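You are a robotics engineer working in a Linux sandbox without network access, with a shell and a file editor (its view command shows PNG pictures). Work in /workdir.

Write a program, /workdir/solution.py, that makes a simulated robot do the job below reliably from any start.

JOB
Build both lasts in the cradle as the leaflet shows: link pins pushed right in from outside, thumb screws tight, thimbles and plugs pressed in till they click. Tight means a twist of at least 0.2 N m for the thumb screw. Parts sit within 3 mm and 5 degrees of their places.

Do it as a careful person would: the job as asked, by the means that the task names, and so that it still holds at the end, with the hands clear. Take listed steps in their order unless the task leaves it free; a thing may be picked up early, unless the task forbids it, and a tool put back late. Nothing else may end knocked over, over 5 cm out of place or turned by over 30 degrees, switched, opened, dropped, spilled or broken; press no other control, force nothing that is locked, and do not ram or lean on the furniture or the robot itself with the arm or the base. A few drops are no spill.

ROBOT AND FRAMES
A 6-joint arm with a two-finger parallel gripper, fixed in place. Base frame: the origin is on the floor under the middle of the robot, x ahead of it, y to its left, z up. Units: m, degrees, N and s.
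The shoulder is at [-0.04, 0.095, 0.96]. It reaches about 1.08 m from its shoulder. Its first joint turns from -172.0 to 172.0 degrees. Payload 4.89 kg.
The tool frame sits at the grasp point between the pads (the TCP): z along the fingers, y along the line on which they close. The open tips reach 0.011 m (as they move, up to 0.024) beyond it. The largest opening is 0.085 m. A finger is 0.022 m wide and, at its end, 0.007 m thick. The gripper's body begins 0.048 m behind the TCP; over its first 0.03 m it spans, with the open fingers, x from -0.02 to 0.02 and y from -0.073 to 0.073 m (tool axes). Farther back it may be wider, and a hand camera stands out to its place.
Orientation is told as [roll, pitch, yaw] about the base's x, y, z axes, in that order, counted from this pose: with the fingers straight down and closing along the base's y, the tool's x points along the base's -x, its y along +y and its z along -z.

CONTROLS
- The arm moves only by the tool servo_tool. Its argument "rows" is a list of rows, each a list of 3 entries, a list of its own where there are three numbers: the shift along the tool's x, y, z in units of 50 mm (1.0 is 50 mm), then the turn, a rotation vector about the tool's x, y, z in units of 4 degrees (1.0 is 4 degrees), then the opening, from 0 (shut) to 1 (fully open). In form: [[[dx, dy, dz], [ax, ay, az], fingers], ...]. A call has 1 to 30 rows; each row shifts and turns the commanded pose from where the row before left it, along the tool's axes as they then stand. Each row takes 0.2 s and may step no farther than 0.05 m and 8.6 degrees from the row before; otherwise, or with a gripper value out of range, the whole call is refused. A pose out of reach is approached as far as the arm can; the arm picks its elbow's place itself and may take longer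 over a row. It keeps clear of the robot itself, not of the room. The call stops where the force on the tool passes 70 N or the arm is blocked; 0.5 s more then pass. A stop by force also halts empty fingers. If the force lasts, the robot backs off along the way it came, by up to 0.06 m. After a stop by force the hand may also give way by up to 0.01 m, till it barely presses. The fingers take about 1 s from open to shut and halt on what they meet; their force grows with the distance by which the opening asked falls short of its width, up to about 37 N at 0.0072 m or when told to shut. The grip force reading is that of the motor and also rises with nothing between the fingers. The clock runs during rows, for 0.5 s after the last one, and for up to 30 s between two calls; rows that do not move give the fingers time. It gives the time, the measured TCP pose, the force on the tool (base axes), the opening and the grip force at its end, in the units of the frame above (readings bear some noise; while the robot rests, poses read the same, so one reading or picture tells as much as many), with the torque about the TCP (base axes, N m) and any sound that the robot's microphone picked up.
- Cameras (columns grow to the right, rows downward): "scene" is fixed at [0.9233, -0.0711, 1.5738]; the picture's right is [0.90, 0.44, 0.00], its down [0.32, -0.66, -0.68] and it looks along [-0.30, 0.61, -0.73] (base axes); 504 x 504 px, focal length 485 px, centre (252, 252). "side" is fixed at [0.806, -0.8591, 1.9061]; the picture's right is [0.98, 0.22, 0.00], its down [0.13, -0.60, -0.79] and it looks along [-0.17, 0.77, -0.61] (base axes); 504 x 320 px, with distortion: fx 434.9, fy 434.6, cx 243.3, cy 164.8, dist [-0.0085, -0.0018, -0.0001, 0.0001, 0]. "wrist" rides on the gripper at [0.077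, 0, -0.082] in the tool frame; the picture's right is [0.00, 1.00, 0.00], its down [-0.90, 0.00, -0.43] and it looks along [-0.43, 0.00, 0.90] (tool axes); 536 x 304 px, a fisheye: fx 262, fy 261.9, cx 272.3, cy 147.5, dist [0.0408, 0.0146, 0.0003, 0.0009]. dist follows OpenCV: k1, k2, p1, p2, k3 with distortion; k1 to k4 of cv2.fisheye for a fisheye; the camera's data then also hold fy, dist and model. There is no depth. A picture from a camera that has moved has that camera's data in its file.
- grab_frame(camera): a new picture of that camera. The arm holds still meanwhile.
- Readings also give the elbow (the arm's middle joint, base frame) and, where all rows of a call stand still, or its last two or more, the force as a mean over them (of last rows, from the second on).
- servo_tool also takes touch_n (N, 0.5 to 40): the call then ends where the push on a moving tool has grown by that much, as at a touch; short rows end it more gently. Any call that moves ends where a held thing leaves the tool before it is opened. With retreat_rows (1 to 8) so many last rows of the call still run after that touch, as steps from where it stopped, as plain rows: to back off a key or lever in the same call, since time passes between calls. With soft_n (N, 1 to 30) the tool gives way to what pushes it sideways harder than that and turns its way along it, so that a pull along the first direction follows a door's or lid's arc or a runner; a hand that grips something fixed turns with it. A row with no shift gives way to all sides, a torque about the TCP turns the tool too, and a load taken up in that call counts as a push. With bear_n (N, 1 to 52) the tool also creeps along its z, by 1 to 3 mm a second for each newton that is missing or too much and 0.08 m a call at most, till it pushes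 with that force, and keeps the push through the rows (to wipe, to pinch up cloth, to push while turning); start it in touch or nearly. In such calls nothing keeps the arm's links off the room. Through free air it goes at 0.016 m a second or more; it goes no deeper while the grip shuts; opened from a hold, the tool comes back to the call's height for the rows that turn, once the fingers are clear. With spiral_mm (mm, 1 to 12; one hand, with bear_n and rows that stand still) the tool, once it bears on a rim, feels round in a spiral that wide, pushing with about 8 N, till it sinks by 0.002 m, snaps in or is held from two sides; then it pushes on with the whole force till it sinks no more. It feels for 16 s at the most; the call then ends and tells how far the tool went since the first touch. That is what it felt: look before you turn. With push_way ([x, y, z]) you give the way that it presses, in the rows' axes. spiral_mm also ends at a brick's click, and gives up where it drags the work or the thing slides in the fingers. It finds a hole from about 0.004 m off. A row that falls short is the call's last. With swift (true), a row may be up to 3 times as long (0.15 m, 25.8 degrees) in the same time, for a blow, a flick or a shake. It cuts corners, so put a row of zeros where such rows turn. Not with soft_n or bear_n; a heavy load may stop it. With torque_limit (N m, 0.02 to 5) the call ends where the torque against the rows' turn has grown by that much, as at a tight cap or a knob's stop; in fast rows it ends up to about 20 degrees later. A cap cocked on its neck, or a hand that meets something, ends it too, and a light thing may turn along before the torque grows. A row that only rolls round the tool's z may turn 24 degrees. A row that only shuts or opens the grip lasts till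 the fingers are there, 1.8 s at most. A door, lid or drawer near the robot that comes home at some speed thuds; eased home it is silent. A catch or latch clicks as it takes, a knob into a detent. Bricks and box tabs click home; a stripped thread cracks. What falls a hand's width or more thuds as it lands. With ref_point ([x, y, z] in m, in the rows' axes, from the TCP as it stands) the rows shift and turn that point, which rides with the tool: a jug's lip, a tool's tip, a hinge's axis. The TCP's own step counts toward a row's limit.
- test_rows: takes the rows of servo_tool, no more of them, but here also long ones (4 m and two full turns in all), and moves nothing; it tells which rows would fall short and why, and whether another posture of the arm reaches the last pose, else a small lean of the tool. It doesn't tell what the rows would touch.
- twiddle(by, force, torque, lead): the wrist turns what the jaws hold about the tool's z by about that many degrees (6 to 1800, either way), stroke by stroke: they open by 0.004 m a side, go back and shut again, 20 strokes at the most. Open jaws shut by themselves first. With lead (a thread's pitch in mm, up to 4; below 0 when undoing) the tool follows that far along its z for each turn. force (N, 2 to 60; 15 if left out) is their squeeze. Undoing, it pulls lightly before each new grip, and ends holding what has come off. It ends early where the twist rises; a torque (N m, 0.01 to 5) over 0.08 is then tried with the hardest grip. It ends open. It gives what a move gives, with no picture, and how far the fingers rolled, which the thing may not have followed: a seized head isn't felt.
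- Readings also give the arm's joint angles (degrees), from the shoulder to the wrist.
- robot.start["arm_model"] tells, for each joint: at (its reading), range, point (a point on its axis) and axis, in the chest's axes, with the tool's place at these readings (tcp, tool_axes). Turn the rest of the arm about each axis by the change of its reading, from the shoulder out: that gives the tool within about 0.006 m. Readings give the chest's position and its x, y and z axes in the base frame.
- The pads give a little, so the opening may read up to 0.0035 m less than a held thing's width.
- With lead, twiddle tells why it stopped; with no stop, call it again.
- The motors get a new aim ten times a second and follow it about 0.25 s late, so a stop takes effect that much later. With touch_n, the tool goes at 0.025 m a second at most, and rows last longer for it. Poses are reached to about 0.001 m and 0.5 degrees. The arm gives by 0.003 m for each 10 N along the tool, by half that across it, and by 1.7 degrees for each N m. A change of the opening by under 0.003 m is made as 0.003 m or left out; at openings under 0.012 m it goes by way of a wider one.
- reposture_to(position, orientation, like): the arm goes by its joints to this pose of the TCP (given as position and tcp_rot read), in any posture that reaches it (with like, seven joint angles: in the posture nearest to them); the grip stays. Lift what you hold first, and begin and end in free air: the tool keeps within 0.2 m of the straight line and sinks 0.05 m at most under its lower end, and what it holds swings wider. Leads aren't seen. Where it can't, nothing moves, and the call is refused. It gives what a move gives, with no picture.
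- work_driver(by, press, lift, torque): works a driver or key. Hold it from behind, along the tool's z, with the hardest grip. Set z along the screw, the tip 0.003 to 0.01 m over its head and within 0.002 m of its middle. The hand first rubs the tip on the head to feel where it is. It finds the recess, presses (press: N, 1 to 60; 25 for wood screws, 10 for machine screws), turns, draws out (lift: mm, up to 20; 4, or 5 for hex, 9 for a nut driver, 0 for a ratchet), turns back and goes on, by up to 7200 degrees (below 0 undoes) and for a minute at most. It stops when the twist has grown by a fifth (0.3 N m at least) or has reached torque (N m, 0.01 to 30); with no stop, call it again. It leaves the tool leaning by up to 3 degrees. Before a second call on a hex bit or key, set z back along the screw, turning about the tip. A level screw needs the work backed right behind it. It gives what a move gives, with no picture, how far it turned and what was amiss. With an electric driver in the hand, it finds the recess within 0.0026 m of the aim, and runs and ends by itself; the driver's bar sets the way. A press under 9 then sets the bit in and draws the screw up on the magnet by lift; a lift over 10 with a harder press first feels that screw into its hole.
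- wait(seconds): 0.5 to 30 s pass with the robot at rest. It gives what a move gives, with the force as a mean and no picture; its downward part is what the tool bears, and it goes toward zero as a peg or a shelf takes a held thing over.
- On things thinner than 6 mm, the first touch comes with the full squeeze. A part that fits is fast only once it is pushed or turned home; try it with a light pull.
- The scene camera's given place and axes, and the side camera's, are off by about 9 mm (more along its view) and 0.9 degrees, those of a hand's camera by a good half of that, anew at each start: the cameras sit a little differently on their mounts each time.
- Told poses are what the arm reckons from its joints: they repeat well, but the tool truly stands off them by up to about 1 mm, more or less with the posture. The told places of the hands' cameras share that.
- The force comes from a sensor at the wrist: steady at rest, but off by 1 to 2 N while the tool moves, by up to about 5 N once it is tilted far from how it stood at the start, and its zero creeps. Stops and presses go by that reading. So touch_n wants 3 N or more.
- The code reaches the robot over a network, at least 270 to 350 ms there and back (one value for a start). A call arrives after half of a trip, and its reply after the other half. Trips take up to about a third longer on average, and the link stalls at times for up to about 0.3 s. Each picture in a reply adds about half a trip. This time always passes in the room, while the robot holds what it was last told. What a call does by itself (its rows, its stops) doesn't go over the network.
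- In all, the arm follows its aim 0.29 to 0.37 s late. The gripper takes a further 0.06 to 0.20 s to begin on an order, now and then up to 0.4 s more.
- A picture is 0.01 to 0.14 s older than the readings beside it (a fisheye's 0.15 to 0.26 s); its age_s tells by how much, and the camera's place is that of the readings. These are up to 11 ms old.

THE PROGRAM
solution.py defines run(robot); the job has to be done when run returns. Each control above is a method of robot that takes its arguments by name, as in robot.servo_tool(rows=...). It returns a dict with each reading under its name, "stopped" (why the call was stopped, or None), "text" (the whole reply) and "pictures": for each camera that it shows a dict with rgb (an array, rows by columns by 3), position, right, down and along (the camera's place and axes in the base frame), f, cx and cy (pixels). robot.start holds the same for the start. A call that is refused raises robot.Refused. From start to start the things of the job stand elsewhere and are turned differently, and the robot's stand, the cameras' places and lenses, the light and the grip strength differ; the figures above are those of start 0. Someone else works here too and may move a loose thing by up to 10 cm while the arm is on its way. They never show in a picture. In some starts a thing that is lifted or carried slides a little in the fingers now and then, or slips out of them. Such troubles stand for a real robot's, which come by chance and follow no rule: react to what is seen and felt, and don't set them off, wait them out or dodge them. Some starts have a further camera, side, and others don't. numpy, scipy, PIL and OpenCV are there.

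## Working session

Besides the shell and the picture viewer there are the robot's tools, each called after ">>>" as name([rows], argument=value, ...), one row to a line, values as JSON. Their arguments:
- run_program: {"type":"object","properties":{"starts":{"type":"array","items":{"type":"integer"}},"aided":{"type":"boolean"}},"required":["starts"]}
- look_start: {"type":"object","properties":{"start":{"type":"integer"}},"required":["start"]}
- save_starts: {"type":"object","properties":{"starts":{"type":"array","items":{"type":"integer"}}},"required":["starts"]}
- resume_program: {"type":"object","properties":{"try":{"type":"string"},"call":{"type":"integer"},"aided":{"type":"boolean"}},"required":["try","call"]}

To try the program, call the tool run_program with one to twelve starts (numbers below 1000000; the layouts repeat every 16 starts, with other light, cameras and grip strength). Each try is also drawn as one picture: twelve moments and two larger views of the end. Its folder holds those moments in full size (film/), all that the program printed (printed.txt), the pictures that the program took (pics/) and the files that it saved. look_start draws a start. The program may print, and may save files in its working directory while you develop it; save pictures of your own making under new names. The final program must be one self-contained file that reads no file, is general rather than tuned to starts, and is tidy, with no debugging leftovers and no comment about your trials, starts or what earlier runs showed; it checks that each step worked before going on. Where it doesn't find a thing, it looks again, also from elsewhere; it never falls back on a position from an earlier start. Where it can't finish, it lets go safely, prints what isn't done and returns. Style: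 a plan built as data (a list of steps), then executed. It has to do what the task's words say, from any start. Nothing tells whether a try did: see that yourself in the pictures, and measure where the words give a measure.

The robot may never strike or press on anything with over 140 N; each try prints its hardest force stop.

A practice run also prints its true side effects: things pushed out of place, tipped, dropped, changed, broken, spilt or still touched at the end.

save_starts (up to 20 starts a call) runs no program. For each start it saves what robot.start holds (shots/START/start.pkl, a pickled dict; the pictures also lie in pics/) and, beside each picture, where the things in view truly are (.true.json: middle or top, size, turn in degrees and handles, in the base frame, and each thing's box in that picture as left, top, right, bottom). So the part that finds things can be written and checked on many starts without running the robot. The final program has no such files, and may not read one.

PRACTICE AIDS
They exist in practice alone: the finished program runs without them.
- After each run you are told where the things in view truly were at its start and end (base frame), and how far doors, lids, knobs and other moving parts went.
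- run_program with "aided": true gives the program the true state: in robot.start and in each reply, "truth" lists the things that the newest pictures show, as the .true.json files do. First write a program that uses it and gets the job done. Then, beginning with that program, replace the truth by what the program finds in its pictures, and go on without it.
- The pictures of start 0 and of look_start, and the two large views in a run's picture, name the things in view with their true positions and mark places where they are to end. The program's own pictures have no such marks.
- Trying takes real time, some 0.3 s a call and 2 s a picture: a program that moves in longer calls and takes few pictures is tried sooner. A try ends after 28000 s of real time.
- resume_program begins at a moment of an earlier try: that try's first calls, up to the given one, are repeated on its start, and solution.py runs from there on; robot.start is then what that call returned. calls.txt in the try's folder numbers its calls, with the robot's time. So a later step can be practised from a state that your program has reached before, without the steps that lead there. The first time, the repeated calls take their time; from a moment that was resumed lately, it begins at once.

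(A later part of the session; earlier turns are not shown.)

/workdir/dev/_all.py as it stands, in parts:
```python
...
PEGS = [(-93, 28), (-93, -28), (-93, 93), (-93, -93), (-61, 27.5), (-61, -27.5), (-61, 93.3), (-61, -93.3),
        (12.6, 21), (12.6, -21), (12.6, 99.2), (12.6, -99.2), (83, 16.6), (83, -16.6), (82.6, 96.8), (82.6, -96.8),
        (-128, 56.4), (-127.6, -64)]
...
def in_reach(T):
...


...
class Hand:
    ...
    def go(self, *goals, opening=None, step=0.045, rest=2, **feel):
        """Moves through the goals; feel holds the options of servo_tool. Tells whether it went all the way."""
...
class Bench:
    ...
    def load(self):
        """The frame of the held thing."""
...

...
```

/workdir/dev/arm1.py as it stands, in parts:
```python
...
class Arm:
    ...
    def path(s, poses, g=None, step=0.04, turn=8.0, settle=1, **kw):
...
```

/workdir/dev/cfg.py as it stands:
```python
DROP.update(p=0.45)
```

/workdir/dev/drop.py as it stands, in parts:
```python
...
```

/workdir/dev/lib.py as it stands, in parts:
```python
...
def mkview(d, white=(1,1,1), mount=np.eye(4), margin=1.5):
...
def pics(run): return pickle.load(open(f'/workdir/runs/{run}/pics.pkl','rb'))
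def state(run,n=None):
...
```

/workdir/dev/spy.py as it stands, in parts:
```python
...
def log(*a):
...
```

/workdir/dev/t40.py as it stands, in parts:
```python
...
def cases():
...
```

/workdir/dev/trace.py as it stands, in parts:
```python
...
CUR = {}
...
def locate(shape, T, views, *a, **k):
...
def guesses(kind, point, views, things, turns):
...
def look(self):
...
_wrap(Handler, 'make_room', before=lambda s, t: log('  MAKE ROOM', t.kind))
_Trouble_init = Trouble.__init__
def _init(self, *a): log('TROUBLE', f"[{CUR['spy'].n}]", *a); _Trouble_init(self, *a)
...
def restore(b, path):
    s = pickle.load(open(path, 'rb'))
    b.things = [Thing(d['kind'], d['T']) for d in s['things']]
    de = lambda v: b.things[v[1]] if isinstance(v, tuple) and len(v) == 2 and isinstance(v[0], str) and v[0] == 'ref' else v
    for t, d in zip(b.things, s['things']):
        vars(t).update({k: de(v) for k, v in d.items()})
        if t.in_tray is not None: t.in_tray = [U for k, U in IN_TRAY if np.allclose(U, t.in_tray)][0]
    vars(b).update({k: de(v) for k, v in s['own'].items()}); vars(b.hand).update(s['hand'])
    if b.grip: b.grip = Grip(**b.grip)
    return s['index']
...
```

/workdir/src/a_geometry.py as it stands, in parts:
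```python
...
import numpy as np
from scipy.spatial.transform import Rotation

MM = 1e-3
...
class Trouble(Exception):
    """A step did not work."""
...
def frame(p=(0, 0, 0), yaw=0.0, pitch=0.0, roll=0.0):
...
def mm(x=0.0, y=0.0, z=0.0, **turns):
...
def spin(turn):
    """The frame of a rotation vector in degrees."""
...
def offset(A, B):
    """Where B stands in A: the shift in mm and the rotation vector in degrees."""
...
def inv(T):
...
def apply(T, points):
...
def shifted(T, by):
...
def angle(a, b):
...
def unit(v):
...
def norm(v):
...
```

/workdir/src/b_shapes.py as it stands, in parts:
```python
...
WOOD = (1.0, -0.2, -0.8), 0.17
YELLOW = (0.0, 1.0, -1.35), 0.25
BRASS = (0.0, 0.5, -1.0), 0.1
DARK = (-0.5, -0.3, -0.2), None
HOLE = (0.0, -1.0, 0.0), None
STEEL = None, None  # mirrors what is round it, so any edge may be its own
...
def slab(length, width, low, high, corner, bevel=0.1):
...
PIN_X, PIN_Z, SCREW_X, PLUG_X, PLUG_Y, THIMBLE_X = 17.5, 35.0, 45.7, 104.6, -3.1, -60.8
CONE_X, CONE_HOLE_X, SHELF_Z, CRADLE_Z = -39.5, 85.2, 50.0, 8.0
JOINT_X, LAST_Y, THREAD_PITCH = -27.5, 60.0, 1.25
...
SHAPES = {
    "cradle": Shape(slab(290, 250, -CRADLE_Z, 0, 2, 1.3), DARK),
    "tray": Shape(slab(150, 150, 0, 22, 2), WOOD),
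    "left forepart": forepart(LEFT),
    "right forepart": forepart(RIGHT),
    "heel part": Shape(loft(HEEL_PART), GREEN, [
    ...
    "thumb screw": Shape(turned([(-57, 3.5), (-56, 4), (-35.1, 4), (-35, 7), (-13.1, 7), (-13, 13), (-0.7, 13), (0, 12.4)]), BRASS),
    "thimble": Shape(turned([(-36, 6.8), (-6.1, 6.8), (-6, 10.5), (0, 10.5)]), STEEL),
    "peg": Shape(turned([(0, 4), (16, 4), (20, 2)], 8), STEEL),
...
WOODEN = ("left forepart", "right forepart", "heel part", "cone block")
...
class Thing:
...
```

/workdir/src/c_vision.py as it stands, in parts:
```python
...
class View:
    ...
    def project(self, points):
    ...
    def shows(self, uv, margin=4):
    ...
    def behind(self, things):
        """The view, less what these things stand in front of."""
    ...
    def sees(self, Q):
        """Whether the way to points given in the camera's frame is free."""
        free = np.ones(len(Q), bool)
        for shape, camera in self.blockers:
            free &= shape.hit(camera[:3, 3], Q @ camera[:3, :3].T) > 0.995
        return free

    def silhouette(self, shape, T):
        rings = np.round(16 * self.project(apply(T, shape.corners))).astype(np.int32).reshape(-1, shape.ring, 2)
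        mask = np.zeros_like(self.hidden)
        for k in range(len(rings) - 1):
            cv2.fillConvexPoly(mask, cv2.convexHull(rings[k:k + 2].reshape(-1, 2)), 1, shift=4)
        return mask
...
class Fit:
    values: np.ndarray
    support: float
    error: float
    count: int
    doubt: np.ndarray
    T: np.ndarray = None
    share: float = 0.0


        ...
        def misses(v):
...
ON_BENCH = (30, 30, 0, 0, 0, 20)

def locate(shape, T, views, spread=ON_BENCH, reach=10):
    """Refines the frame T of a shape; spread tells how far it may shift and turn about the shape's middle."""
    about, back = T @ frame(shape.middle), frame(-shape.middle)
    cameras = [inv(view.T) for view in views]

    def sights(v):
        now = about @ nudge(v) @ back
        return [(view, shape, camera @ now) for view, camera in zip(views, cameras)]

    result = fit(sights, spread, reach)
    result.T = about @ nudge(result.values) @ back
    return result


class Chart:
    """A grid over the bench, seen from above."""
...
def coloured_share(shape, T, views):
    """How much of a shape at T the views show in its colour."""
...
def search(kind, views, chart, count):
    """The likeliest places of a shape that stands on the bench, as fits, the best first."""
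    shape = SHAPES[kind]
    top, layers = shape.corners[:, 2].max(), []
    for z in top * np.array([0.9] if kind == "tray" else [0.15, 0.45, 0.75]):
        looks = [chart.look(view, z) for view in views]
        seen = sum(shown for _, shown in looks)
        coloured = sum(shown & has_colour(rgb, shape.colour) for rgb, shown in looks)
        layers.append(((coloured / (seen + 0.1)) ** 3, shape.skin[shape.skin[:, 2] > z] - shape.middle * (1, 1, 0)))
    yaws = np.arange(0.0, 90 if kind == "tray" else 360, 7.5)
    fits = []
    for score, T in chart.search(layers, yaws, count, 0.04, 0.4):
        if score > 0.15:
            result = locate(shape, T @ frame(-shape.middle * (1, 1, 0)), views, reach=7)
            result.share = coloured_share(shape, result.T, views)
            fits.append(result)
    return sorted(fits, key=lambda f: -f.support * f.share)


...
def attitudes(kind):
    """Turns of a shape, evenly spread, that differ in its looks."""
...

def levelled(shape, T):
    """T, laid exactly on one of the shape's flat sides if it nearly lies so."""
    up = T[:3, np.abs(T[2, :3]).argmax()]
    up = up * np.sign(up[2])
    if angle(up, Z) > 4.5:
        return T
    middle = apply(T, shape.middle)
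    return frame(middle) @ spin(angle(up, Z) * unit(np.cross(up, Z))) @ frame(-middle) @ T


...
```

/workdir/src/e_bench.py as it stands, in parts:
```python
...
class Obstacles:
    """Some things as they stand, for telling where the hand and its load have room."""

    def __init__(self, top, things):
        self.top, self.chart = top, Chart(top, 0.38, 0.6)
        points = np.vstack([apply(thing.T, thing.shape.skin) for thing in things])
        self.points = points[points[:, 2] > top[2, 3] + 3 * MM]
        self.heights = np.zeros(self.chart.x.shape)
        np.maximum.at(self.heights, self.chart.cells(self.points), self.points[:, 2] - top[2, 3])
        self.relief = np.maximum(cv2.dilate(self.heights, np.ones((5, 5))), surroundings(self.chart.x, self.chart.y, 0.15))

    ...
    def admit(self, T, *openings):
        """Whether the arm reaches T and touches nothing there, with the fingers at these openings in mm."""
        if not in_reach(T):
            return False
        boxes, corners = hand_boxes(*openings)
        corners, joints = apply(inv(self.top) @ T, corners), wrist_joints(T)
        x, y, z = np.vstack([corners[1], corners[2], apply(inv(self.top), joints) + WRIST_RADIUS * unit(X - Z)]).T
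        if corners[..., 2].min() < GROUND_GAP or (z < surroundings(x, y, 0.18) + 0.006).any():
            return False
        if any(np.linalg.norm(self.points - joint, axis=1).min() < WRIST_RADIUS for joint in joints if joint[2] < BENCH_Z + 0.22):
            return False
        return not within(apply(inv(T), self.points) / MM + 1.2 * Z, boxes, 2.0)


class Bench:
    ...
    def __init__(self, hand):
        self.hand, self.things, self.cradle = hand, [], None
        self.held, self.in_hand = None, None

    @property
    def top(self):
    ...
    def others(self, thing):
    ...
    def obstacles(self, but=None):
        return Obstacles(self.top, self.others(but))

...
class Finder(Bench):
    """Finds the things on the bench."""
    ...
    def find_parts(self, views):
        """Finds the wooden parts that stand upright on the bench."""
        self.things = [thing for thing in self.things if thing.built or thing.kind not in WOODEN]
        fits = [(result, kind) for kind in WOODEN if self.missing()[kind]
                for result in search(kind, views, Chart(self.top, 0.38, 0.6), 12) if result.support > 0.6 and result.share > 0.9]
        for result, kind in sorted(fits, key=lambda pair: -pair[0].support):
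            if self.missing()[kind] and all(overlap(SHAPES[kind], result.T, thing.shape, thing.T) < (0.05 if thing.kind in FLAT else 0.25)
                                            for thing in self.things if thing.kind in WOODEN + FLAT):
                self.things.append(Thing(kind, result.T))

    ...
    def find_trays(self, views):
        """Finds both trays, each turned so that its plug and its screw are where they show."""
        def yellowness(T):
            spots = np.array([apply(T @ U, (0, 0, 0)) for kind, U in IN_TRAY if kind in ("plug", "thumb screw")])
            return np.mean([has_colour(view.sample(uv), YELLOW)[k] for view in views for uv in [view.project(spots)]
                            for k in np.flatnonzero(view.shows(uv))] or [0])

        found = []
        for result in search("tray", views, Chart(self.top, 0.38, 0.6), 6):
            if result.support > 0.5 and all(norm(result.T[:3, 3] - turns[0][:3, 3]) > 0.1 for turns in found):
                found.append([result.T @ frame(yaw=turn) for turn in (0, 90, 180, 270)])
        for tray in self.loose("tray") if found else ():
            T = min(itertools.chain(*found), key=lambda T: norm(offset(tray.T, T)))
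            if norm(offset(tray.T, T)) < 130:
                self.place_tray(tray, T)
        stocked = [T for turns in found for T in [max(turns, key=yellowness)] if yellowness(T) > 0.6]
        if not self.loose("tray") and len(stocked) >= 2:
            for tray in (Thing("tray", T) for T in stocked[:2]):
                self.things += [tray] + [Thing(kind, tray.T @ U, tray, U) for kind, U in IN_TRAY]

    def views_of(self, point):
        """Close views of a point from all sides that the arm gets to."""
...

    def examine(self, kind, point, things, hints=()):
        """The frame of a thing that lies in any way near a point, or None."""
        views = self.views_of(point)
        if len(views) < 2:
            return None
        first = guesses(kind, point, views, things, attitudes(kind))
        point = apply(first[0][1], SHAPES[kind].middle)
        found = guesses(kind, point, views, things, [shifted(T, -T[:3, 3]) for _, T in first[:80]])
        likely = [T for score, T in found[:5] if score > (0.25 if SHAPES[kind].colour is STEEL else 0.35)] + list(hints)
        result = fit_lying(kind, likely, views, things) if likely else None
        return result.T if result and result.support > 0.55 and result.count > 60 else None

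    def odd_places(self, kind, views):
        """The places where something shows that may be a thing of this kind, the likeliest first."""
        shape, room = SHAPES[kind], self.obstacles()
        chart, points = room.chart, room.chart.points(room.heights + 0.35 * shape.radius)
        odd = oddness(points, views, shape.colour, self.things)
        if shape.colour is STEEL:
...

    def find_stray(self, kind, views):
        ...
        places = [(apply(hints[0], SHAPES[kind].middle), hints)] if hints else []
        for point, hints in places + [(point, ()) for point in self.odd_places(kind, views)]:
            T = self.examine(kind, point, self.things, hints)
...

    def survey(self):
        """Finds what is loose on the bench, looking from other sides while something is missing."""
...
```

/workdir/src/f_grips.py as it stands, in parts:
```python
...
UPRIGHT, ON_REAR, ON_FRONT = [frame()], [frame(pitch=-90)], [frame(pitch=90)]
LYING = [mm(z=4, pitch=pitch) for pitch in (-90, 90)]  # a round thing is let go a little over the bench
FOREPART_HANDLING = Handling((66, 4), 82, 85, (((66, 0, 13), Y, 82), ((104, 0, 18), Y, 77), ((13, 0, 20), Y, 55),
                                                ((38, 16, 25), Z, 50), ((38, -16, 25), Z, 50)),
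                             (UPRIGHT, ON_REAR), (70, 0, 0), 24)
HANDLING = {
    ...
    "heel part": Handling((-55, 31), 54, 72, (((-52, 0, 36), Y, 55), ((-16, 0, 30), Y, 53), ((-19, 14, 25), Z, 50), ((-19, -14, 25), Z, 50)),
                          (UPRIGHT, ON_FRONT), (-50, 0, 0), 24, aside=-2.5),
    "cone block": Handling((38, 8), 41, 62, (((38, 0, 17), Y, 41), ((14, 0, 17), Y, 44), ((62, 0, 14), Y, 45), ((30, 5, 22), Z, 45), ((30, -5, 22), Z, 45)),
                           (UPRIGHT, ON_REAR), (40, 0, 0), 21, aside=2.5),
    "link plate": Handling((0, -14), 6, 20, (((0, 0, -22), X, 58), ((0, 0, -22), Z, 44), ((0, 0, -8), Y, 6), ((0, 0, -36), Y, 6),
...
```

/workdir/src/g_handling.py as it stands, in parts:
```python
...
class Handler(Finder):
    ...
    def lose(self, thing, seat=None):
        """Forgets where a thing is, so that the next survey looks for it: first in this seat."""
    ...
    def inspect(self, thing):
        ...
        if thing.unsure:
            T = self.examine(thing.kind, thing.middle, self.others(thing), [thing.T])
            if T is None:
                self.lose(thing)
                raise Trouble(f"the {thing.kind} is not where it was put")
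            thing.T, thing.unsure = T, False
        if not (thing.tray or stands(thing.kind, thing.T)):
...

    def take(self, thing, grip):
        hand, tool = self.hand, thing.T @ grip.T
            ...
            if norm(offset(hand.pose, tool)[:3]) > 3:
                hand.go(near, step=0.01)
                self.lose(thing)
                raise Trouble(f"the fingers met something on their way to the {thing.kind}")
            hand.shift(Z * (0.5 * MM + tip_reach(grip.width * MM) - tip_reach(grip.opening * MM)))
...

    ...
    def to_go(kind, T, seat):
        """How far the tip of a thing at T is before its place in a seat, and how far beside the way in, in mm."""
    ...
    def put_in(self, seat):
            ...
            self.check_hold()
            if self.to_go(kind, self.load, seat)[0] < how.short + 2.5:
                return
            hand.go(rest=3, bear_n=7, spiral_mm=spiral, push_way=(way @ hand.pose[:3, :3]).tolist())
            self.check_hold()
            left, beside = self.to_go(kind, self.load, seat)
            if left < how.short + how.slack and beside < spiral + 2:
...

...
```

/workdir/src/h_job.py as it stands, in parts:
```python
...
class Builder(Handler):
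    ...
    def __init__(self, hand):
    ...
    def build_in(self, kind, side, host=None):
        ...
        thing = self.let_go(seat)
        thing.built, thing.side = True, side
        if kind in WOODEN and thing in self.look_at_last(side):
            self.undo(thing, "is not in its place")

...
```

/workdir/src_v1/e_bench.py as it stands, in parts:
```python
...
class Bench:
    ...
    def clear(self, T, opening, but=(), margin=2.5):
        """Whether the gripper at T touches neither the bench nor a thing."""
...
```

```bash
cd /workdir; python - <<'EOF'
p='src/a_geometry.py'; s=open(p).read()
s=s.replace("from scipy.spatial.transform","from scipy.spatial import ConvexHull\nfrom scipy.spatial.transform")
open(p,'w').write(s)
p='src/b_shapes.py'; s=open(p).read()
s=s.replace('''YELLOW = (0.0, 1.0, -1.35), 0.25
BRASS = (0.0, 0.5, -1.0), 0.1
''','''YELLOW = (0.3, 0.35, -1.0), 0.12
''').replace("BRASS","YELLOW")
s=s.replace('''(-36, 6.8), (-6.1, 6.8), (-6, 10.5), (0, 10.5)]), STEEL),''','''(-36, 6.8), (-6.1, 6.8), (-6, 10.5), (0, 10.5)]), STEEL),''')
open(p,'w').write(s)

p='src/c_vision.py'; s=open(p).read()
s=s.replace('''def locate(shape, T, views, spread=ON_BENCH, reach=10):
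    """Refines the frame T of a shape; spread tells how far it may shift and turn about the shape's middle."""
    about, back = T @ frame(shape.middle), frame(-shape.middle)
    cameras = [inv(view.T) for view in views]
''','''def locate(shape, T, views, spread=ON_BENCH, reach=10, axes=None):
    """Refines the frame T of a shape; spread tells how far it may shift and turn about its middle, in its own or other axes."""
    about = T.copy() if axes is None else axes.copy()
    about[:3, 3] = apply(T, shape.middle)
    back, cameras = inv(about) @ T, [inv(view.T) for view in views]
''')
old=s[s.index('def levelled'):]
new='''def settled(shape, T, levels):
    """T, laid on the side of the shape that is down and on one of some levels; None if it is not nearly so."""
    sides = ConvexHull(shape.corners - shape.middle).equations
    down, middle = sides[:, :3] @ T[:3, :3].T, apply(T, shape.middle)
    k = (-sides[:, 3] + (angle(down, -Z) > 12)).argmin()
    rise = min(np.asarray(levels) - sides[k, 3] - middle[2], key=abs)
    if angle(down[k], -Z) > 12 or abs(rise) > 6 * MM:
        return None
    return frame(middle + rise * Z) @ spin(angle(down[k], -Z) * unit(np.cross(Z, down[k]))) @ frame(-middle) @ T


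def fit_lying(kind, frames, views, levels):
    """The best of the fits that start from some frames, with the shape free or, if that fits as well, flat on a level."""
    shape, reach = SHAPES[kind], 10 if kind in WOODEN else 4
    if kind == "link plate":
        frames = frames + [T @ mm(z=-44, roll=180) for T in frames]
    free = [locate(shape, T, views, (5, 5, 5, 10, 10, 10), reach) for T in frames]
    rests = [settled(shape, result.T, levels) for result in free]
    flat = [locate(shape, T, views, (5, 5, 0, 0, 0, 10), reach, np.eye(4)) for T in rests if T is not None]
    for result in free + flat:
        result.merit = result.count * result.support ** 2 * (1.25 if any(result is other for other in flat) else 1)
    return max(free + flat, key=lambda result: result.merit)


'''
s=s.replace(old,new)
s=s.replace("    share: float = 0.0\n","    merit: float = 0.0\n")
s=s.replace("result.share = coloured_share(shape, result.T, views)\n            fits.append(result)\n    return sorted(fits, key=lambda f: -f.support * f.share)","result.merit = coloured_share(shape, result.T, views)\n            fits.append(result)\n    return sorted(fits, key=lambda f: -f.support * f.merit)")
s=s.replace('''        return free

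    def silhouette''','''        return free

    def faces(self, point):
        """Whether a point shows."""
        return self.shows(self.project([point]))[0] and self.sees(apply(inv(self.T), [point]))[0]

    def silhouette''')
open(p,'w').write(s)

p='src/e_bench.py'; s=open(p).read()
s=s.replace("result.share > 0.9","result.merit > 0.9")
old=s[s.index('    def examine'):s.index('    def odd_places')]
new='''    def examine(self, kind, point, things, hints=()):
        """The best fit for a thing that lies in any way near a point, or None."""
        near = [thing for thing in things if norm(thing.middle - point) < thing.shape.radius + 0.1]
        views, turns = [view.behind(near) for view in self.views_of(point)], attitudes(kind)
        if len(views) < 2:
            return None
        for _ in range(2):
            facing = [view for view in views if view.faces(point)]
            found = guesses(kind, point, facing if len(facing) > 2 else views, things, turns)
            point, turns = apply(found[0][1], SHAPES[kind].middle), [shifted(T, -T[:3, 3]) for _, T in found[:80]]
        likely = [T for score, T in found[:6] if score > (0.15 if SHAPES[kind].colour is STEEL else 0.35)] + list(hints)
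        levels = self.top[2, 3] + MM * np.array([0, CRADLE_Z, TRAY_Z, CRADLE_Z + SHELF_Z])
        result = fit_lying(kind, likely, views, levels) if likely else None
        return result if result and result.support > 0.5 and result.count > 50 else None

'''
s=s.replace(old,new)
old=s[s.index('        for point, hints in places + '):s.index('    def survey')]
new='''        found = []
        for point, hints in places + [(point, ()) for point in self.odd_places(kind, views)]:
            result = self.examine(kind, point, self.things, hints)
            if result:
                thing = Thing(kind, result.T)
                found.append((result.support - 0.15 * sum(norm(T[:3, 3] - thing.middle) < 0.04 for T in self.misses), thing))
                if found[-1][0] > 0.7:
                    break
        if found:
            self.things.append(max(found, key=lambda pair: pair[0])[1])

'''
s=s.replace(old,new)
s=s.replace('''    def __init__(self, top, things):
        self.top, self.chart = top, Chart(top, 0.38, 0.6)''','''    def __init__(self, top, things, misses):
        self.top, self.chart, self.misses = top, Chart(top, 0.38, 0.6), misses''')
s=s.replace('''        if not in_reach(T):
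            return False
        boxes, corners''','''        if not in_reach(T) or any(norm(offset(miss, T)) < 12 for miss in self.misses):
            return False
        boxes, corners''')
s=s.replace('''        self.held, self.in_hand = None, None
''','''        self.held, self.in_hand = None, None
        self.misses = []  # frames of the tool at which it has just failed to grip something
''')
s=s.replace("Obstacles(self.top, self.others(but))","Obstacles(self.top, self.others(but), self.misses)")
open(p,'w').write(s)

p='src/b_shapes.py'; s=open(p).read()
s=s.replace("CONE_X, CONE_HOLE_X, SHELF_Z, CRADLE_Z = -39.5, 85.2, 50.0, 8.0","CONE_X, CONE_HOLE_X, SHELF_Z, CRADLE_Z, TRAY_Z = -39.5, 85.2, 50.0, 8.0, 22.0").replace("slab(150, 150, 0, 22, 2)","slab(150, 150, 0, TRAY_Z, 2)")
open(p,'w').write(s)

p='src/f_grips.py'; s=open(p).read()
s=s.replace("LYING = [","ON_SIDE = [frame(roll=roll) for roll in (-97, 97)]\nLYING = [")
s=s.replace("(UPRIGHT, ON_REAR), (70","(UPRIGHT, ON_REAR, ON_SIDE), (70").replace("(UPRIGHT, ON_FRONT), (-50","(UPRIGHT, ON_FRONT, ON_SIDE), (-50").replace("(UPRIGHT, ON_REAR), (40","(UPRIGHT, ON_REAR, ON_SIDE), (40")
open(p,'w').write(s)

p='src/g_handling.py'; s=open(p).read()
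s=s.replace('''            T = self.examine(thing.kind, thing.middle, self.others(thing), [thing.T])
            if T is None:''','''            result = self.examine(thing.kind, thing.middle, self.others(thing), [thing.T])
            if not result:''').replace("thing.T, thing.unsure = T, False","thing.T, thing.unsure = result.T, False")
s=s.replace('''                hand.go(near, step=0.01)
                self.lose(thing)
                raise Trouble(f"the fingers met something on their way to the {thing.kind}")''','''                self.miss(thing, tool, "met something on their way to")''')
s=s.replace('''            hand.go(near, step=0.01)
            self.lose(thing)
            raise Trouble(f"the fingers did not close on the {thing.kind}")''','''            self.miss(thing, tool, "did not close on")''')
s=s.replace('''    def take(self, thing, grip):''','''    def miss(self, thing, tool, what):
        """Backs off from a grip that has failed."""
        self.hand.go(tool @ mm(z=-45), step=0.01)
        self.misses.append(tool)
        self.lose(thing)
        raise Trouble(f"the fingers {what} the {thing.kind}")

    def take(self, thing, grip):''')
s=s.replace('''            if self.to_go(kind, self.load, seat)[0] < how.short + 2.5:
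                return
''','''            if self.to_go(kind, self.load, seat)[0] < how.short + 2.5:
                return
            if kind in WOODEN and locate(self.held.shape, seat, [hand.look()], (2, 2, 0, 0, 0, 1), 5).support > 0.7:
                return  # it has slid down in the fingers
''')
open(p,'w').write(s)
p='src/h_job.py'; s=open(p).read()
s=s.replace("        thing.built, thing.side = True, side\n","        thing.built, thing.side, self.misses = True, side, []\n")
open(p,'w').write(s)

p='dev/trace.py'; s=open(p).read()
s=s.replace("_Trouble_init = ",'''_examine = Finder.examine
CASES = []
def examine(self, kind, point, things, hints=()):
    n = CUR['spy'].n; r = _examine(self, kind, point, things, hints)
    CASES.append(dict(kind=kind, point=point, things=[(t.kind, t.T.copy()) for t in things], hints=list(hints), first=n, last=CUR['spy'].n, T=r and r.T, truth=CUR['spy'].truth))
    pickle.dump(CASES, open('cases.pkl', 'wb'))
    return r
Finder.examine = examine
_Trouble_init = ''',1)
s=s.replace("    if b.grip: b.grip","    b.misses = []\n    if b.grip: b.grip")
open(p,'w').write(s)
EOF
cat dev/t40.py | head -30
```

```text
exec(open('lib.py').read())
import sys
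def cases():
    out=[]
    for s in (2,3,4,7):
        run=f'020_start{s}'; st=state(run); P={d['n']:d for d in pics(run)}
        for c in pickle.load(open(f'/workdir/runs/{run}/cases.pkl','rb')):
            c.update(start=s,views=[mkview(P[n],st['white'],st['mount']) for n in c['ns']],wide=mkview(P[c['first']],st['white'],st['mount']),cradle=st['cradle']); out.append(c)
    return out
if __name__=='__main__':
    C=[c for c in cases() if c['kind'] in sys.argv[1].split(',')]
    ims=[]
    for c in C:
        for v in c['views'][:6]:
            u=v.project(np.array(c['truth']['centre'])).round().astype(int); 
            im=cv2.getRectSubPix(v.rgb,(100,100),tuple(map(float,u))); ims.append(zoom(im,1.6))
        ims+= [np.zeros((160,160,3))]*(6-len(c['views']))
    sheet(ims,12)
```

```bash
cd /workdir/dev; cat > t47.py <<'EOF'
exec(open('t40.py').read().split("if __name__")[0])
import os
NAMES={'thimble':'steel thimble','plug':'size plug'}
def gather():
    out=[]; rng=np.random.default_rng(0)
    for c in cases():
        things=[Thing(k,T) for k,T,_ in c['things']]+[Thing('peg',c['cradle']@mm(x,y)) for x,y in PEGS]
        out.append(dict(tag=f"20/{c['start']}",kind=c['kind'],point=np.array(c['truth']['centre'])+rng.normal(0,.004,3),things=things,views=c['views'],hints=[],truth=[c['truth']],cradle=c['cradle']))
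    for run in sorted(os.path.basename(f) for f in glob.glob('../runs/023_*')):
        P=pics(run); n0=0; seen=set(); prev=''; st=state(run)
        for l in open(f'../runs/{run}/log.txt'):
            if l.startswith('== STEP'): s=state(run,int(l.split('[')[1].split(']')[0])); side=1 if 'left' in l else -1
            if 'picture' in l: last=int(l.split()[-1])
            if l.startswith('  guess') and not prev.startswith('  guess'):
                kind=l.split('guess ')[1].split(' near')[0]; p=np.array(eval(l.split('near ')[1].split(' views')[0]))
                key=(kind,s['index'],tuple(p//25))
                if key not in seen:
                    seen.add(key); th=[Thing(d['kind'],d['T'],built=d['built']) for d in s['things']]
                    th.remove(max([t for t in th if t.kind==kind and not t.built],key=lambda t:side*t.middle@s['cradle'][:3,1]))
                    out.append(dict(tag=f"23/{run[9:]}/{P[last]['n']}",kind=kind,point=apply(s['cradle'],p*MM),things=th,views=[mkview(d,st['white'],st['mount']) for d in P[last-5:last+1]],hints=[],truth=P[last]['truth'],cradle=s['cradle']))
            prev=l
    for f in sorted(glob.glob('../runs/*/cases.pkl')):
        run=f.split('/')[2]
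        if run<'024': continue
        P=pics(run); st=state(run); seen=set()
        for c in pickle.load(open(f,'rb')):
            key=(c['kind'],tuple(c['point']//0.025))
            if key in seen: continue
            seen.add(key)
            out.append(dict(tag=f"{run[1:3]}/{run[9:]}/{c['last']}",kind=c['kind'],point=c['point'],things=[Thing(*t) for t in c['things']],hints=c['hints'],truth=c['truth'],cradle=st['cradle'],views=[mkview(d,st['white'],st['mount']) for d in P if c['first']<d['n']<=c['last']]))
    return out
def exam(c):
    f=Finder(None); f.cradle=c['cradle']; f.views_of=lambda p:c['views']
    return f.examine(c['kind'],c['point'],c['things'],c['hints'])
_fl=fit_lying; LAST={}
def fit_lying(*a):
    LAST['r']=r=_fl(*a); return r
_gs=guesses
def guesses(*a):
    r=_gs(*a); LAST['g']=r[0][0]; LAST['v']=len(a[2]); return r
if __name__=='__main__':
    for c in gather():
        if c['kind'] not in sys.argv[1] or (len(sys.argv)>2 and not re.match(sys.argv[2],c['tag'])): continue
        LAST.clear(); r=exam(c); q=LAST.get('r'); s=f"{c['tag']} {c['kind'][-5:]} {(apply(inv(c['cradle']),c['point'])*1e3).round().astype(int).tolist()} g={LAST['g']:.2f}/{LAST['v']}"
        if q:
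            m=apply(q.T,SHAPES[c['kind']].middle); tr=[t for t in c['truth'] if t['name']==NAMES.get(c['kind'],c['kind'])]
            e=min(((m-t['centre'])*1e3 for t in tr),key=norm)
            s+=f" {'OK' if r else 'no'} s={q.support:.2f} n={q.count} {'flat' if q.doubt[2]==0 else ''} e={e.round(1).tolist() if norm(e)<30 else '-'}"
        print(s,flush=True)
EOF
(timeout 570 python t47.py "link pin,thimble" > /tmp/m1.txt &  timeout 570 python t47.py "link plate,thumb screw,plug" > /tmp/m2.txt; wait); cat /tmp/m1.txt /tmp/m2.txt
```

```text
20/2 k pin [-57, 196, -2] g=0.41/6 OK s=0.71 n=224 flat e=[1.6, 0.8, 0.7]
20/2 imble [5, 151, 1] g=0.72/6 OK s=0.90 n=241 flat e=[0.5, 0.0, 0.3]
20/2 k pin [-91, -168, -4] g=0.44/6 OK s=0.65 n=205 flat e=[1.1, 0.4, 0.7]
20/2 imble [13, 147, -2] g=0.74/6 OK s=0.94 n=250 flat e=[0.5, 0.1, 0.3]
20/3 k pin [-79, 166, 3] g=0.45/6 OK s=0.69 n=214 flat e=[-0.4, -0.1, 0.8]
20/3 imble [64, 178, 17] g=0.79/6 OK s=1.00 n=230 flat e=[-0.3, 0.5, 0.5]
20/4 k pin [-22, 140, 4] g=0.43/6 OK s=0.70 n=228  e=[0.1, -0.1, 0.9]
20/4 imble [-97, 129, 2] g=0.56/6 OK s=0.84 n=221  e=[0.9, -0.1, 0.8]
20/4 k pin [0, -103, 7] g=0.53/4 OK s=0.82 n=177 flat e=[1.2, 0.1, 0.8]
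20/4 imble [-94, 130, 12] g=0.57/6 OK s=0.88 n=232  e=[1.0, -0.1, 0.8]
20/7 k pin [66, 143, 4] g=0.44/6 OK s=0.74 n=237  e=[0.6, -0.9, -0.5]
23/12/268 k pin [-10, -70, 35] g=0.29/4 OK s=0.69 n=101 flat e=[-11.4, 12.8, 2.3]
23/12/281 k pin [-10, -145, 3] g=0.37/6 OK s=0.73 n=231  e=[0.2, -0.7, 0.6]
23/12/666 imble [-89, -59, 83] g=0.12/4
23/12/679 imble [-80, -110, 7] g=0.27/5 OK s=0.88 n=159  e=-
23/12/692 imble [-30, -95, 7] g=0.20/5 no s=0.37 n=52 flat e=-
23/12/705 imble [-100, -95, 7] g=0.34/4 OK s=0.86 n=147  e=-
23/12/753 imble [-55, -105, 7] g=0.26/4 OK s=0.57 n=91  e=-
23/12/937 imble [-90, -80, 77] g=0.14/5
23/2/256 k pin [-105, 285, 3] g=0.41/6 OK s=0.56 n=175 flat e=[1.5, -0.7, 0.7]
23/2/279 k pin [-100, 220, -1] g=0.42/6 OK s=0.68 n=217  e=[0.9, 0.0, 1.5]
23/2/612 imble [-89, 60, 83] g=0.18/6 OK s=0.55 n=81  e=[-8.3, 1.9, 4.2]
23/2/660 imble [-50, -330, 21] g=0.71/6 OK s=1.00 n=227 flat e=-
20/2 plate [-90, 164, 16] g=0.42/6 OK s=0.74 n=283 flat e=[0.2, -0.5, 0.4]
20/2 screw [-72, 131, 1] g=1.08/6 OK s=0.81 n=252 flat e=[-0.1, -0.0, 1.3]
20/2 plug [61, 161, -5] g=1.23/6 OK s=0.96 n=226 flat e=[0.5, -0.7, 0.3]
20/2 plate [42, -180, -7] g=0.55/6 OK s=0.83 n=415  e=[0.7, -0.9, 0.1]
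20/2 screw [-87, -171, 21] g=1.19/6 OK s=0.82 n=239 flat e=[0.2, 0.1, 0.9]
20/2 plug [65, 156, 0] g=1.23/6 OK s=0.91 n=213 flat e=[0.3, -0.7, 0.3]
20/3 plate [17, 118, 25] g=0.41/6 OK s=0.82 n=332 flat e=[0.1, -0.2, 0.5]
20/3 screw [-38, 130, 5] g=0.99/5 OK s=0.80 n=235 flat e=[0.4, 0.5, 1.4]
20/4 plate [-64, 167, 15] g=0.41/6 OK s=0.81 n=325 flat e=[0.3, -0.1, 0.6]
20/4 screw [82, 188, 2] g=1.06/5 OK s=0.83 n=251 flat e=[0.8, -0.3, 1.0]
20/4 plug [6, 181, 6] g=1.14/6 OK s=0.89 n=209 flat e=[0.8, -0.5, 0.5]
20/4 plate [-77, -100, 20] g=0.41/5 OK s=0.82 n=239 flat e=[0.5, -0.5, 0.6]
20/4 screw [79, -161, 3] g=0.99/6 OK s=0.84 n=306 flat e=[0.1, -0.8, 1.0]
20/4 plug [5, 185, 3] g=1.15/6 OK s=0.90 n=212 flat e=[0.8, -0.5, 0.5]
20/7 plate [-97, 142, -4] g=0.50/6 OK s=0.77 n=388  e=[1.1, -0.3, 0.5]
23/12/528 plug [77, -57, 40] g=0.20/6
23/12/541 plug [20, -175, -3] g=1.15/6 OK s=0.89 n=207 flat e=-
23/12/564 plug [20, -200, 4] g=1.14/6 OK s=0.91 n=213 flat e=-
23/2/505 plug [77, -56, 40] g=0.26/6
23/2/518 plug [30, 10, 5] g=1.38/5 OK s=0.88 n=174 flat e=-
23/2/542 plug [40, 200, 4] g=1.24/6 OK s=0.92 n=219  e=-
23/7/293 plate [-90, 235, 4] g=0.40/6 OK s=0.75 n=303 flat e=[0.6, -0.8, -0.3]
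23/7/349 plate [-27, -59, 44] g=0.18/6 no s=0.40 n=162  e=[9.6, -12.8, 9.1]
23/7/510 screw [19, 61, 73] g=1.12/6 OK s=0.92 n=189  e=[0.3, -0.3, -0.3]
23/7/575 screw [-70, -165, 3] g=0.94/6 OK s=0.83 n=260 flat e=[0.4, -1.2, -0.4]
23/7/588 screw [-60, -195, 3] g=0.94/6 OK s=0.79 n=270  e=[0.0, -0.8, -1.4]
23/7/601 screw [-95, -60, 106] g=0.18/6
23/7/649 screw [-80, -135, 3] g=0.42/6 no s=0.28 n=85  e=-
23/7/891 screw [-90, 0, 11] g=0.17/4
```

```bash
cd /workdir; python - <<'EOF'
p='src/e_bench.py'; s=open(p).read()
old=s[s.index('            if result:\n                thing = Thing'):s.index('    def survey')]
new='''            if result:
                misses = sum(norm(T[:3, 3] - apply(result.T, SHAPES[kind].middle)) < 0.04 for T in self.misses)
                found.append((result.merit * 0.5 ** misses, result.T))
                if result.support > 0.75 and not misses:
                    break
        if found:
            self.things.append(Thing(kind, max(found, key=lambda pair: pair[0])[1]))

'''
s=s.replace(old,new)
open(p,'w').write(s)
EOF
echo "DROP.update(p=0.55, seed=1)" > dev/cfg.py
./build.sh spy.py trace.py drop.py cfg.py
```

```text
1926 solution.py
```

>>> run_program(starts=[5,6,8,10,11], aided=true)

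```text
start 5: the program ran to its end; ended at 2699 s after 888 calls; force stops 0; side effects: none; picture: runs/024_start5/film.png
truly, at the start (base frame, m): left forepart middle [0.416, 0.821, 0.768], turned 41.0 degrees; heel part middle [0.267, 0.7, 0.787], turned 69.0 degrees; cone block middle [0.3, 0.886, 0.763], turned 19.0 degrees; link plate middle [0.139, 0.748, 0.772], turned 38.0 degrees; link pin middle [0.075, 0.82, 0.774], turned -52.0 degrees; link pin middle [0.103, 0.784, 0.774], turned -52.0 degrees; right forepart middle [0.704, 0.505, 0.768], turned 51.0 degrees; heel part middle [0.485, 0.371, 0.787], turned 150.0 degrees; cone block middle [0.795, 0.389, 0.763], turned 57.0 degrees; link plate middle [0.657, 0.251, 0.772], turned 51.0 degrees; link pin middle [0.578, 0.306, 0.774], turned -39.0 degrees; link pin middle [0.614, 0.277, 0.774], turned -39.0 degrees; thumb screw middle [0.142, 0.868, 0.774], turned -52.0 degrees; steel thimble middle [0.17, 0.831, 0.764], turned -52.0 degrees; size plug middle [0.198, 0.795, 0.763], turned -52.0 degrees; thumb screw middle [0.631, 0.368, 0.774], turned -39.0 degrees
truly, at the end (base frame, m): left forepart middle [0.491, 0.681, 0.776], turned 46.0 degrees; heel part middle [0.404, 0.594, 0.795], turned 46.0 degrees; cone block middle [0.448, 0.638, 0.82], turned 46.0 degrees; link plate middle [0.437, 0.628, 0.792], turned 45.0 degrees; link pin middle [0.442, 0.649, 0.783], turned -134.0 degrees; link pin middle [0.418, 0.622, 0.783], turned 44.0 degrees; right forepart middle [0.576, 0.596, 0.776], turned 44.0 degrees; heel part middle [0.489, 0.509, 0.795], turned 45.0 degrees; cone block middle [0.532, 0.553, 0.82], turned 44.0 degrees; link plate middle [0.522, 0.543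, 0.792], turned 45.0 degrees; link pin middle [0.517, 0.523, 0.783], turned 45.0 degrees; link pin middle [0.543, 0.547, 0.783], turned -136.0 degrees; thumb screw middle [0.47, 0.661, 0.82], turned -72.0 degrees; steel thimble middle [0.395, 0.585, 0.831], turned -44.0 degrees; size plug middle [0.514, 0.701, 0.788], turned -44.0 degrees; thumb screw middle [0.555, 0.576, 0.82], turned -73.0 degrees
Trouble: dropped for practice
Trouble: dropped for practice
Trouble: dropped for practice
Trouble: dropped for practice
Trouble: dropped for practice
Trouble: dropped for practice
Trouble: dropped for practice
Trouble: dropped for practice
Trouble: dropped for practice
Trouble: dropped for practice

start 6: the program ran to its end; ended at 3686 s after 1172 calls; force stops 0; side effects: none; picture: runs/024_start6/film.png
truly, at the start (base frame, m): left forepart middle [0.219, 0.702, 0.768], turned 36.0 degrees; heel part middle [0.139, 0.576, 0.787], turned 135.0 degrees; cone block middle [0.374, 0.846, 0.763], turned 52.0 degrees; link plate middle [0.088, 0.714, 0.772], turned 49.0 degrees; link pin middle [0.01, 0.771, 0.774], turned -41.0 degrees; link pin middle [0.045, 0.741, 0.774], turned -41.0 degrees; right forepart middle [0.601, 0.484, 0.768], turned 45.0 degrees; heel part middle [0.474, 0.325, 0.787], turned 42.0 degrees; cone block middle [0.668, 0.391, 0.763], turned 37.0 degrees; link plate middle [0.579, 0.182, 0.772], turned 37.0 degrees; link pin middle [0.515, 0.255, 0.774], turned -53.0 degrees; link pin middle [0.543, 0.218, 0.774], turned -53.0 degrees; thumb screw middle [0.065, 0.832, 0.774], turned -41.0 degrees; steel thimble middle [0.101, 0.801, 0.764], turned -41.0 degrees; size plug middle [0.135, 0.772, 0.763], turned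 -41.0 degrees; thumb screw middle [0.582, 0.302, 0.774], turned -53.0 degrees
truly, at the end (base frame, m): left forepart middle [0.386, 0.647, 0.776], turned 46.0 degrees; heel part middle [0.299, 0.56, 0.795], turned 45.0 degrees; cone block middle [0.344, 0.603, 0.82], turned 46.0 degrees; link plate middle [0.333, 0.594, 0.792], turned 46.0 degrees; link pin middle [0.338, 0.615, 0.783], turned -133.0 degrees; link pin middle [0.313, 0.588, 0.783], turned -136.0 degrees; right forepart middle [0.469, 0.562, 0.776], turned 45.0 degrees; heel part middle [0.381, 0.475, 0.795], turned 42.0 degrees; cone block middle [0.427, 0.518, 0.82], turned 46.0 degrees; link plate middle [0.417, 0.508, 0.792], turned -135.0 degrees; link pin middle [0.41, 0.488, 0.783], turned 43.0 degrees; link pin middle [0.438, 0.513, 0.783], turned 44.0 degrees; thumb screw middle [0.365, 0.627, 0.82], turned -67.0 degrees; steel thimble middle [0.29, 0.55, 0.831], turned -23.0 degrees; size plug middle [0.409, 0.667, 0.788], turned -33.0 degrees; thumb screw middle [0.45, 0.541, 0.82], turned 1.0 degrees
Trouble: the arm did not get to where it was sent (stopped in row 5: the held thing left the tool; the commanded pose is now the measured one)
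Trouble: dropped for practice
Trouble: dropped for practice
Trouble: dropped for practice
Trouble: dropped for practice
Trouble: dropped for practice
Trouble: dropped for practice
Trouble: dropped for practice
Trouble: the arm did not get to where it was sent (stopped in row 5: the held thing left the tool; the commanded pose is now the measured one)
Trouble: dropped for practice
Trouble: dropped for practice
Trouble: dropped for practice
Trouble: dropped for practice
Trouble: dropped for practice
Trouble: the thimble does not go in
Trouble: the arm did not get to where it was sent (stopped in row 12: the held thing left the tool; the commanded pose is now the measured one)

start 8: the program ran to its end; ended at 1829 s after 626 calls; force stops 0; side effects: none; picture: runs/024_start8/film.png
truly, at the start (base frame, m): left forepart middle [0.455, 0.703, 0.768], turned 47.0 degrees; heel part middle [0.364, 0.591, 0.787], turned 39.0 degrees; cone block middle [0.396, 0.839, 0.763], turned 18.0 degrees; link plate middle [0.284, 0.677, 0.772], turned 59.0 degrees; link pin middle [0.197, 0.721, 0.774], turned -31.0 degrees; link pin middle [0.237, 0.697, 0.774], turned -31.0 degrees; right forepart middle [0.734, 0.418, 0.768], turned 49.0 degrees; heel part middle [0.615, 0.275, 0.787], turned 73.0 degrees; cone block middle [0.882, 0.421, 0.763], turned 37.0 degrees; link plate middle [0.773, 0.143, 0.772], turned 41.0 degrees; link pin middle [0.705, 0.212, 0.774], turned -49.0 degrees; link pin middle [0.735, 0.177, 0.774], turned -49.0 degrees; thumb screw middle [0.242, 0.79, 0.774], turned -31.0 degrees; steel thimble middle [0.282, 0.766, 0.764], turned -31.0 degrees; size plug middle [0.321, 0.743, 0.763], turned -31.0 degrees; thumb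 screw middle [0.769, 0.263, 0.774], turned -49.0 degrees
truly, at the end (base frame, m): left forepart middle [0.564, 0.612, 0.776], turned 45.0 degrees; heel part middle [0.476, 0.525, 0.795], turned 44.0 degrees; cone block middle [0.396, 0.839, 0.763], turned 18.0 degrees; link plate middle [0.511, 0.559, 0.792], turned 45.0 degrees; link pin middle [0.515, 0.581, 0.783], turned -133.0 degrees; link pin middle [0.267, 0.69, 0.767], turned -44.0 degrees; right forepart middle [0.646, 0.528, 0.776], turned 45.0 degrees; heel part middle [0.559, 0.44, 0.795], turned 45.0 degrees; cone block middle [0.882, 0.421, 0.763], turned 37.0 degrees; link plate middle [0.593, 0.474, 0.792], turned 45.0 degrees; link pin middle [0.705, 0.212, 0.774], turned -49.0 degrees; link pin middle [0.614, 0.478, 0.783], turned 43.0 degrees; thumb screw middle [0.241, 0.79, 0.774], turned -31.0 degrees; steel thimble middle [0.282, 0.766, 0.764], turned -31.0 degrees; size plug middle [0.319, 0.742, 0.763], turned -31.0 degrees; thumb screw middle [0.769, 0.263, 0.774], turned -49.0 degrees
Trouble: dropped for practice
Trouble: dropped for practice
Trouble: the heel part slipped out of the fingers
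Trouble: dropped for practice
Trouble: dropped for practice
Trouble: dropped for practice
Trouble: dropped for practice
Trouble: the link pin can't be gripped where it lies
Trouble: the link pin can't be gripped where it lies
Trouble: the link pin can't be gripped where it lies
Trouble: the link pin can't be gripped where it lies
NOT DONE push in the left rear pin

start 10: the program ran to its end; ended at 1470 s after 516 calls; force stops 1, the hardest at 70 N; side effects: none; picture: runs/024_start10/film.png
truly, at the start (base frame, m): left forepart middle [0.479, 0.717, 0.768], turned 49.0 degrees; heel part middle [0.367, 0.607, 0.787], turned 48.0 degrees; cone block middle [0.374, 0.844, 0.763], turned 78.0 degrees; link plate middle [0.27, 0.661, 0.772], turned 57.0 degrees; link pin middle [0.185, 0.708, 0.774], turned -33.0 degrees; link pin middle [0.224, 0.683, 0.774], turned -33.0 degrees; right forepart middle [0.768, 0.474, 0.768], turned 44.0 degrees; heel part middle [0.625, 0.308, 0.787], turned -133.0 degrees; cone block middle [0.881, 0.416, 0.763], turned 43.0 degrees; link plate middle [0.751, 0.132, 0.772], turned 34.0 degrees; link pin middle [0.691, 0.208, 0.774], turned -56.0 degrees; link pin middle [0.717, 0.17, 0.774], turned -56.0 degrees; thumb screw middle [0.232, 0.775, 0.774], turned -33.0 degrees; steel thimble middle [0.271, 0.75, 0.764], turned -33.0 degrees; size plug middle [0.309, 0.726, 0.763], turned -33.0 degrees; thumb screw middle [0.76, 0.252, 0.774], turned -56.0 degrees
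truly, at the end (base frame, m): left forepart middle [0.563, 0.61, 0.776], turned 45.0 degrees; heel part middle [0.475, 0.524, 0.795], turned 45.0 degrees; cone block middle [0.374, 0.844, 0.763], turned 78.0 degrees; link plate middle [0.509, 0.558, 0.792], turned 45.0 degrees; link pin middle [0.514, 0.579, 0.783], turned -133.0 degrees; link pin middle [0.248, 0.68, 0.767], turned -29.0 degrees; right forepart middle [0.646, 0.527, 0.776], turned 45.0 degrees; heel part middle [0.559, 0.439, 0.795], turned 45.0 degrees; cone block middle [0.881, 0.416, 0.763], turned 43.0 degrees; link plate middle [0.594, 0.473, 0.792], turned 45.0 degrees; link pin middle [0.691, 0.208, 0.774], turned -56.0 degrees; link pin middle [0.615, 0.478, 0.783], turned 44.0 degrees; thumb screw middle [0.228, 0.775, 0.775], turned -26.0 degrees; steel thimble middle [0.27, 0.75, 0.764], turned -33.0 degrees; size plug middle [0.308, 0.726, 0.763], turned -31.0 degrees; thumb screw middle [0.76, 0.252, 0.774], turned -56.0 degrees
Trouble: the arm did not get to where it was sent (stopped in row 6: the held thing left the tool; the commanded pose is now the measured one)
Trouble: the arm did not get to where it was sent (stopped in row 27: the held thing left the tool; the commanded pose is now the measured one)
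Trouble: dropped for practice
Trouble: dropped for practice
Trouble: the fingers met something on their way to the link pin
Trouble: the fingers met something on their way to the link pin
Trouble: the fingers met something on their way to the link pin
Trouble: the link pin can't be gripped where it lies
NOT DONE push in the left rear pin

start 11: the program ran to its end; ended at 1575 s after 572 calls; force stops 0; side effects: none; picture: runs/024_start11/film.png
truly, at the start (base frame, m): left forepart middle [0.466, 0.784, 0.768], turned 49.0 degrees; heel part middle [0.381, 0.533, 0.787], turned -32.0 degrees; cone block middle [0.48, 0.959, 0.763], turned 72.0 degrees; link plate middle [0.341, 0.627, 0.772], turned 45.0 degrees; link pin middle [0.267, 0.69, 0.774], turned -45.0 degrees; link pin middle [0.3, 0.658, 0.774], turned -45.0 degrees; right forepart middle [0.751, 0.493, 0.768], turned 48.0 degrees; heel part middle [0.629, 0.359, 0.787], turned 34.0 degrees; cone block middle [0.852, 0.36, 0.763], turned 42.0 degrees; link plate middle [0.742, 0.195, 0.772], turned 47.0 degrees; link pin middle [0.667, 0.257, 0.774], turned -43.0 degrees; link pin middle [0.701, 0.225, 0.774], turned -43.0 degrees; thumb screw middle [0.326, 0.747, 0.774], turned -45.0 degrees; steel thimble middle [0.36, 0.714, 0.764], turned -45.0 degrees; size plug middle [0.392, 0.682, 0.763], turned -45.0 degrees; thumb screw middle [0.725, 0.314, 0.774], turned -43.0 degrees
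truly, at the end (base frame, m): left forepart middle [0.563, 0.681, 0.776], turned 45.0 degrees; heel part middle [0.474, 0.595, 0.795], turned 44.0 degrees; cone block middle [0.48, 0.959, 0.763], turned 72.0 degrees; link plate middle [0.509, 0.629, 0.792], turned 44.0 degrees; link pin middle [0.513, 0.649, 0.783], turned -133.0 degrees; link pin middle [0.466, 0.644, 0.778], turned -121.0 degrees; right forepart middle [0.646, 0.598, 0.776], turned 46.0 degrees; heel part middle [0.56, 0.51, 0.795], turned 45.0 degrees; cone block middle [0.852, 0.36, 0.763], turned 42.0 degrees; link plate middle [0.594, 0.544, 0.792], turned 45.0 degrees; link pin middle [0.668, 0.256, 0.774], turned -43.0 degrees; link pin middle [0.616, 0.548, 0.783], turned 45.0 degrees; thumb screw middle [0.328, 0.743, 0.774], turned -42.0 degrees; steel thimble middle [0.363, 0.711, 0.764], turned -42.0 degrees; size plug middle [0.396, 0.681, 0.763], turned -42.0 degrees; thumb screw middle [0.726, 0.314, 0.774], turned -43.0 degrees
Trouble: dropped for practice
Trouble: dropped for practice
Trouble: dropped for practice
Trouble: dropped for practice
Trouble: dropped for practice
Trouble: dropped for practice
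Trouble: the last measures 61 mm at the rear pin instead of 66
Trouble: the last measures 62 mm at the rear pin instead of 66
Trouble: the last measures 62 mm at the rear pin instead of 66
Trouble: the last measures 62 mm at the rear pin instead of 66
NOT DONE push in the left rear pin
```

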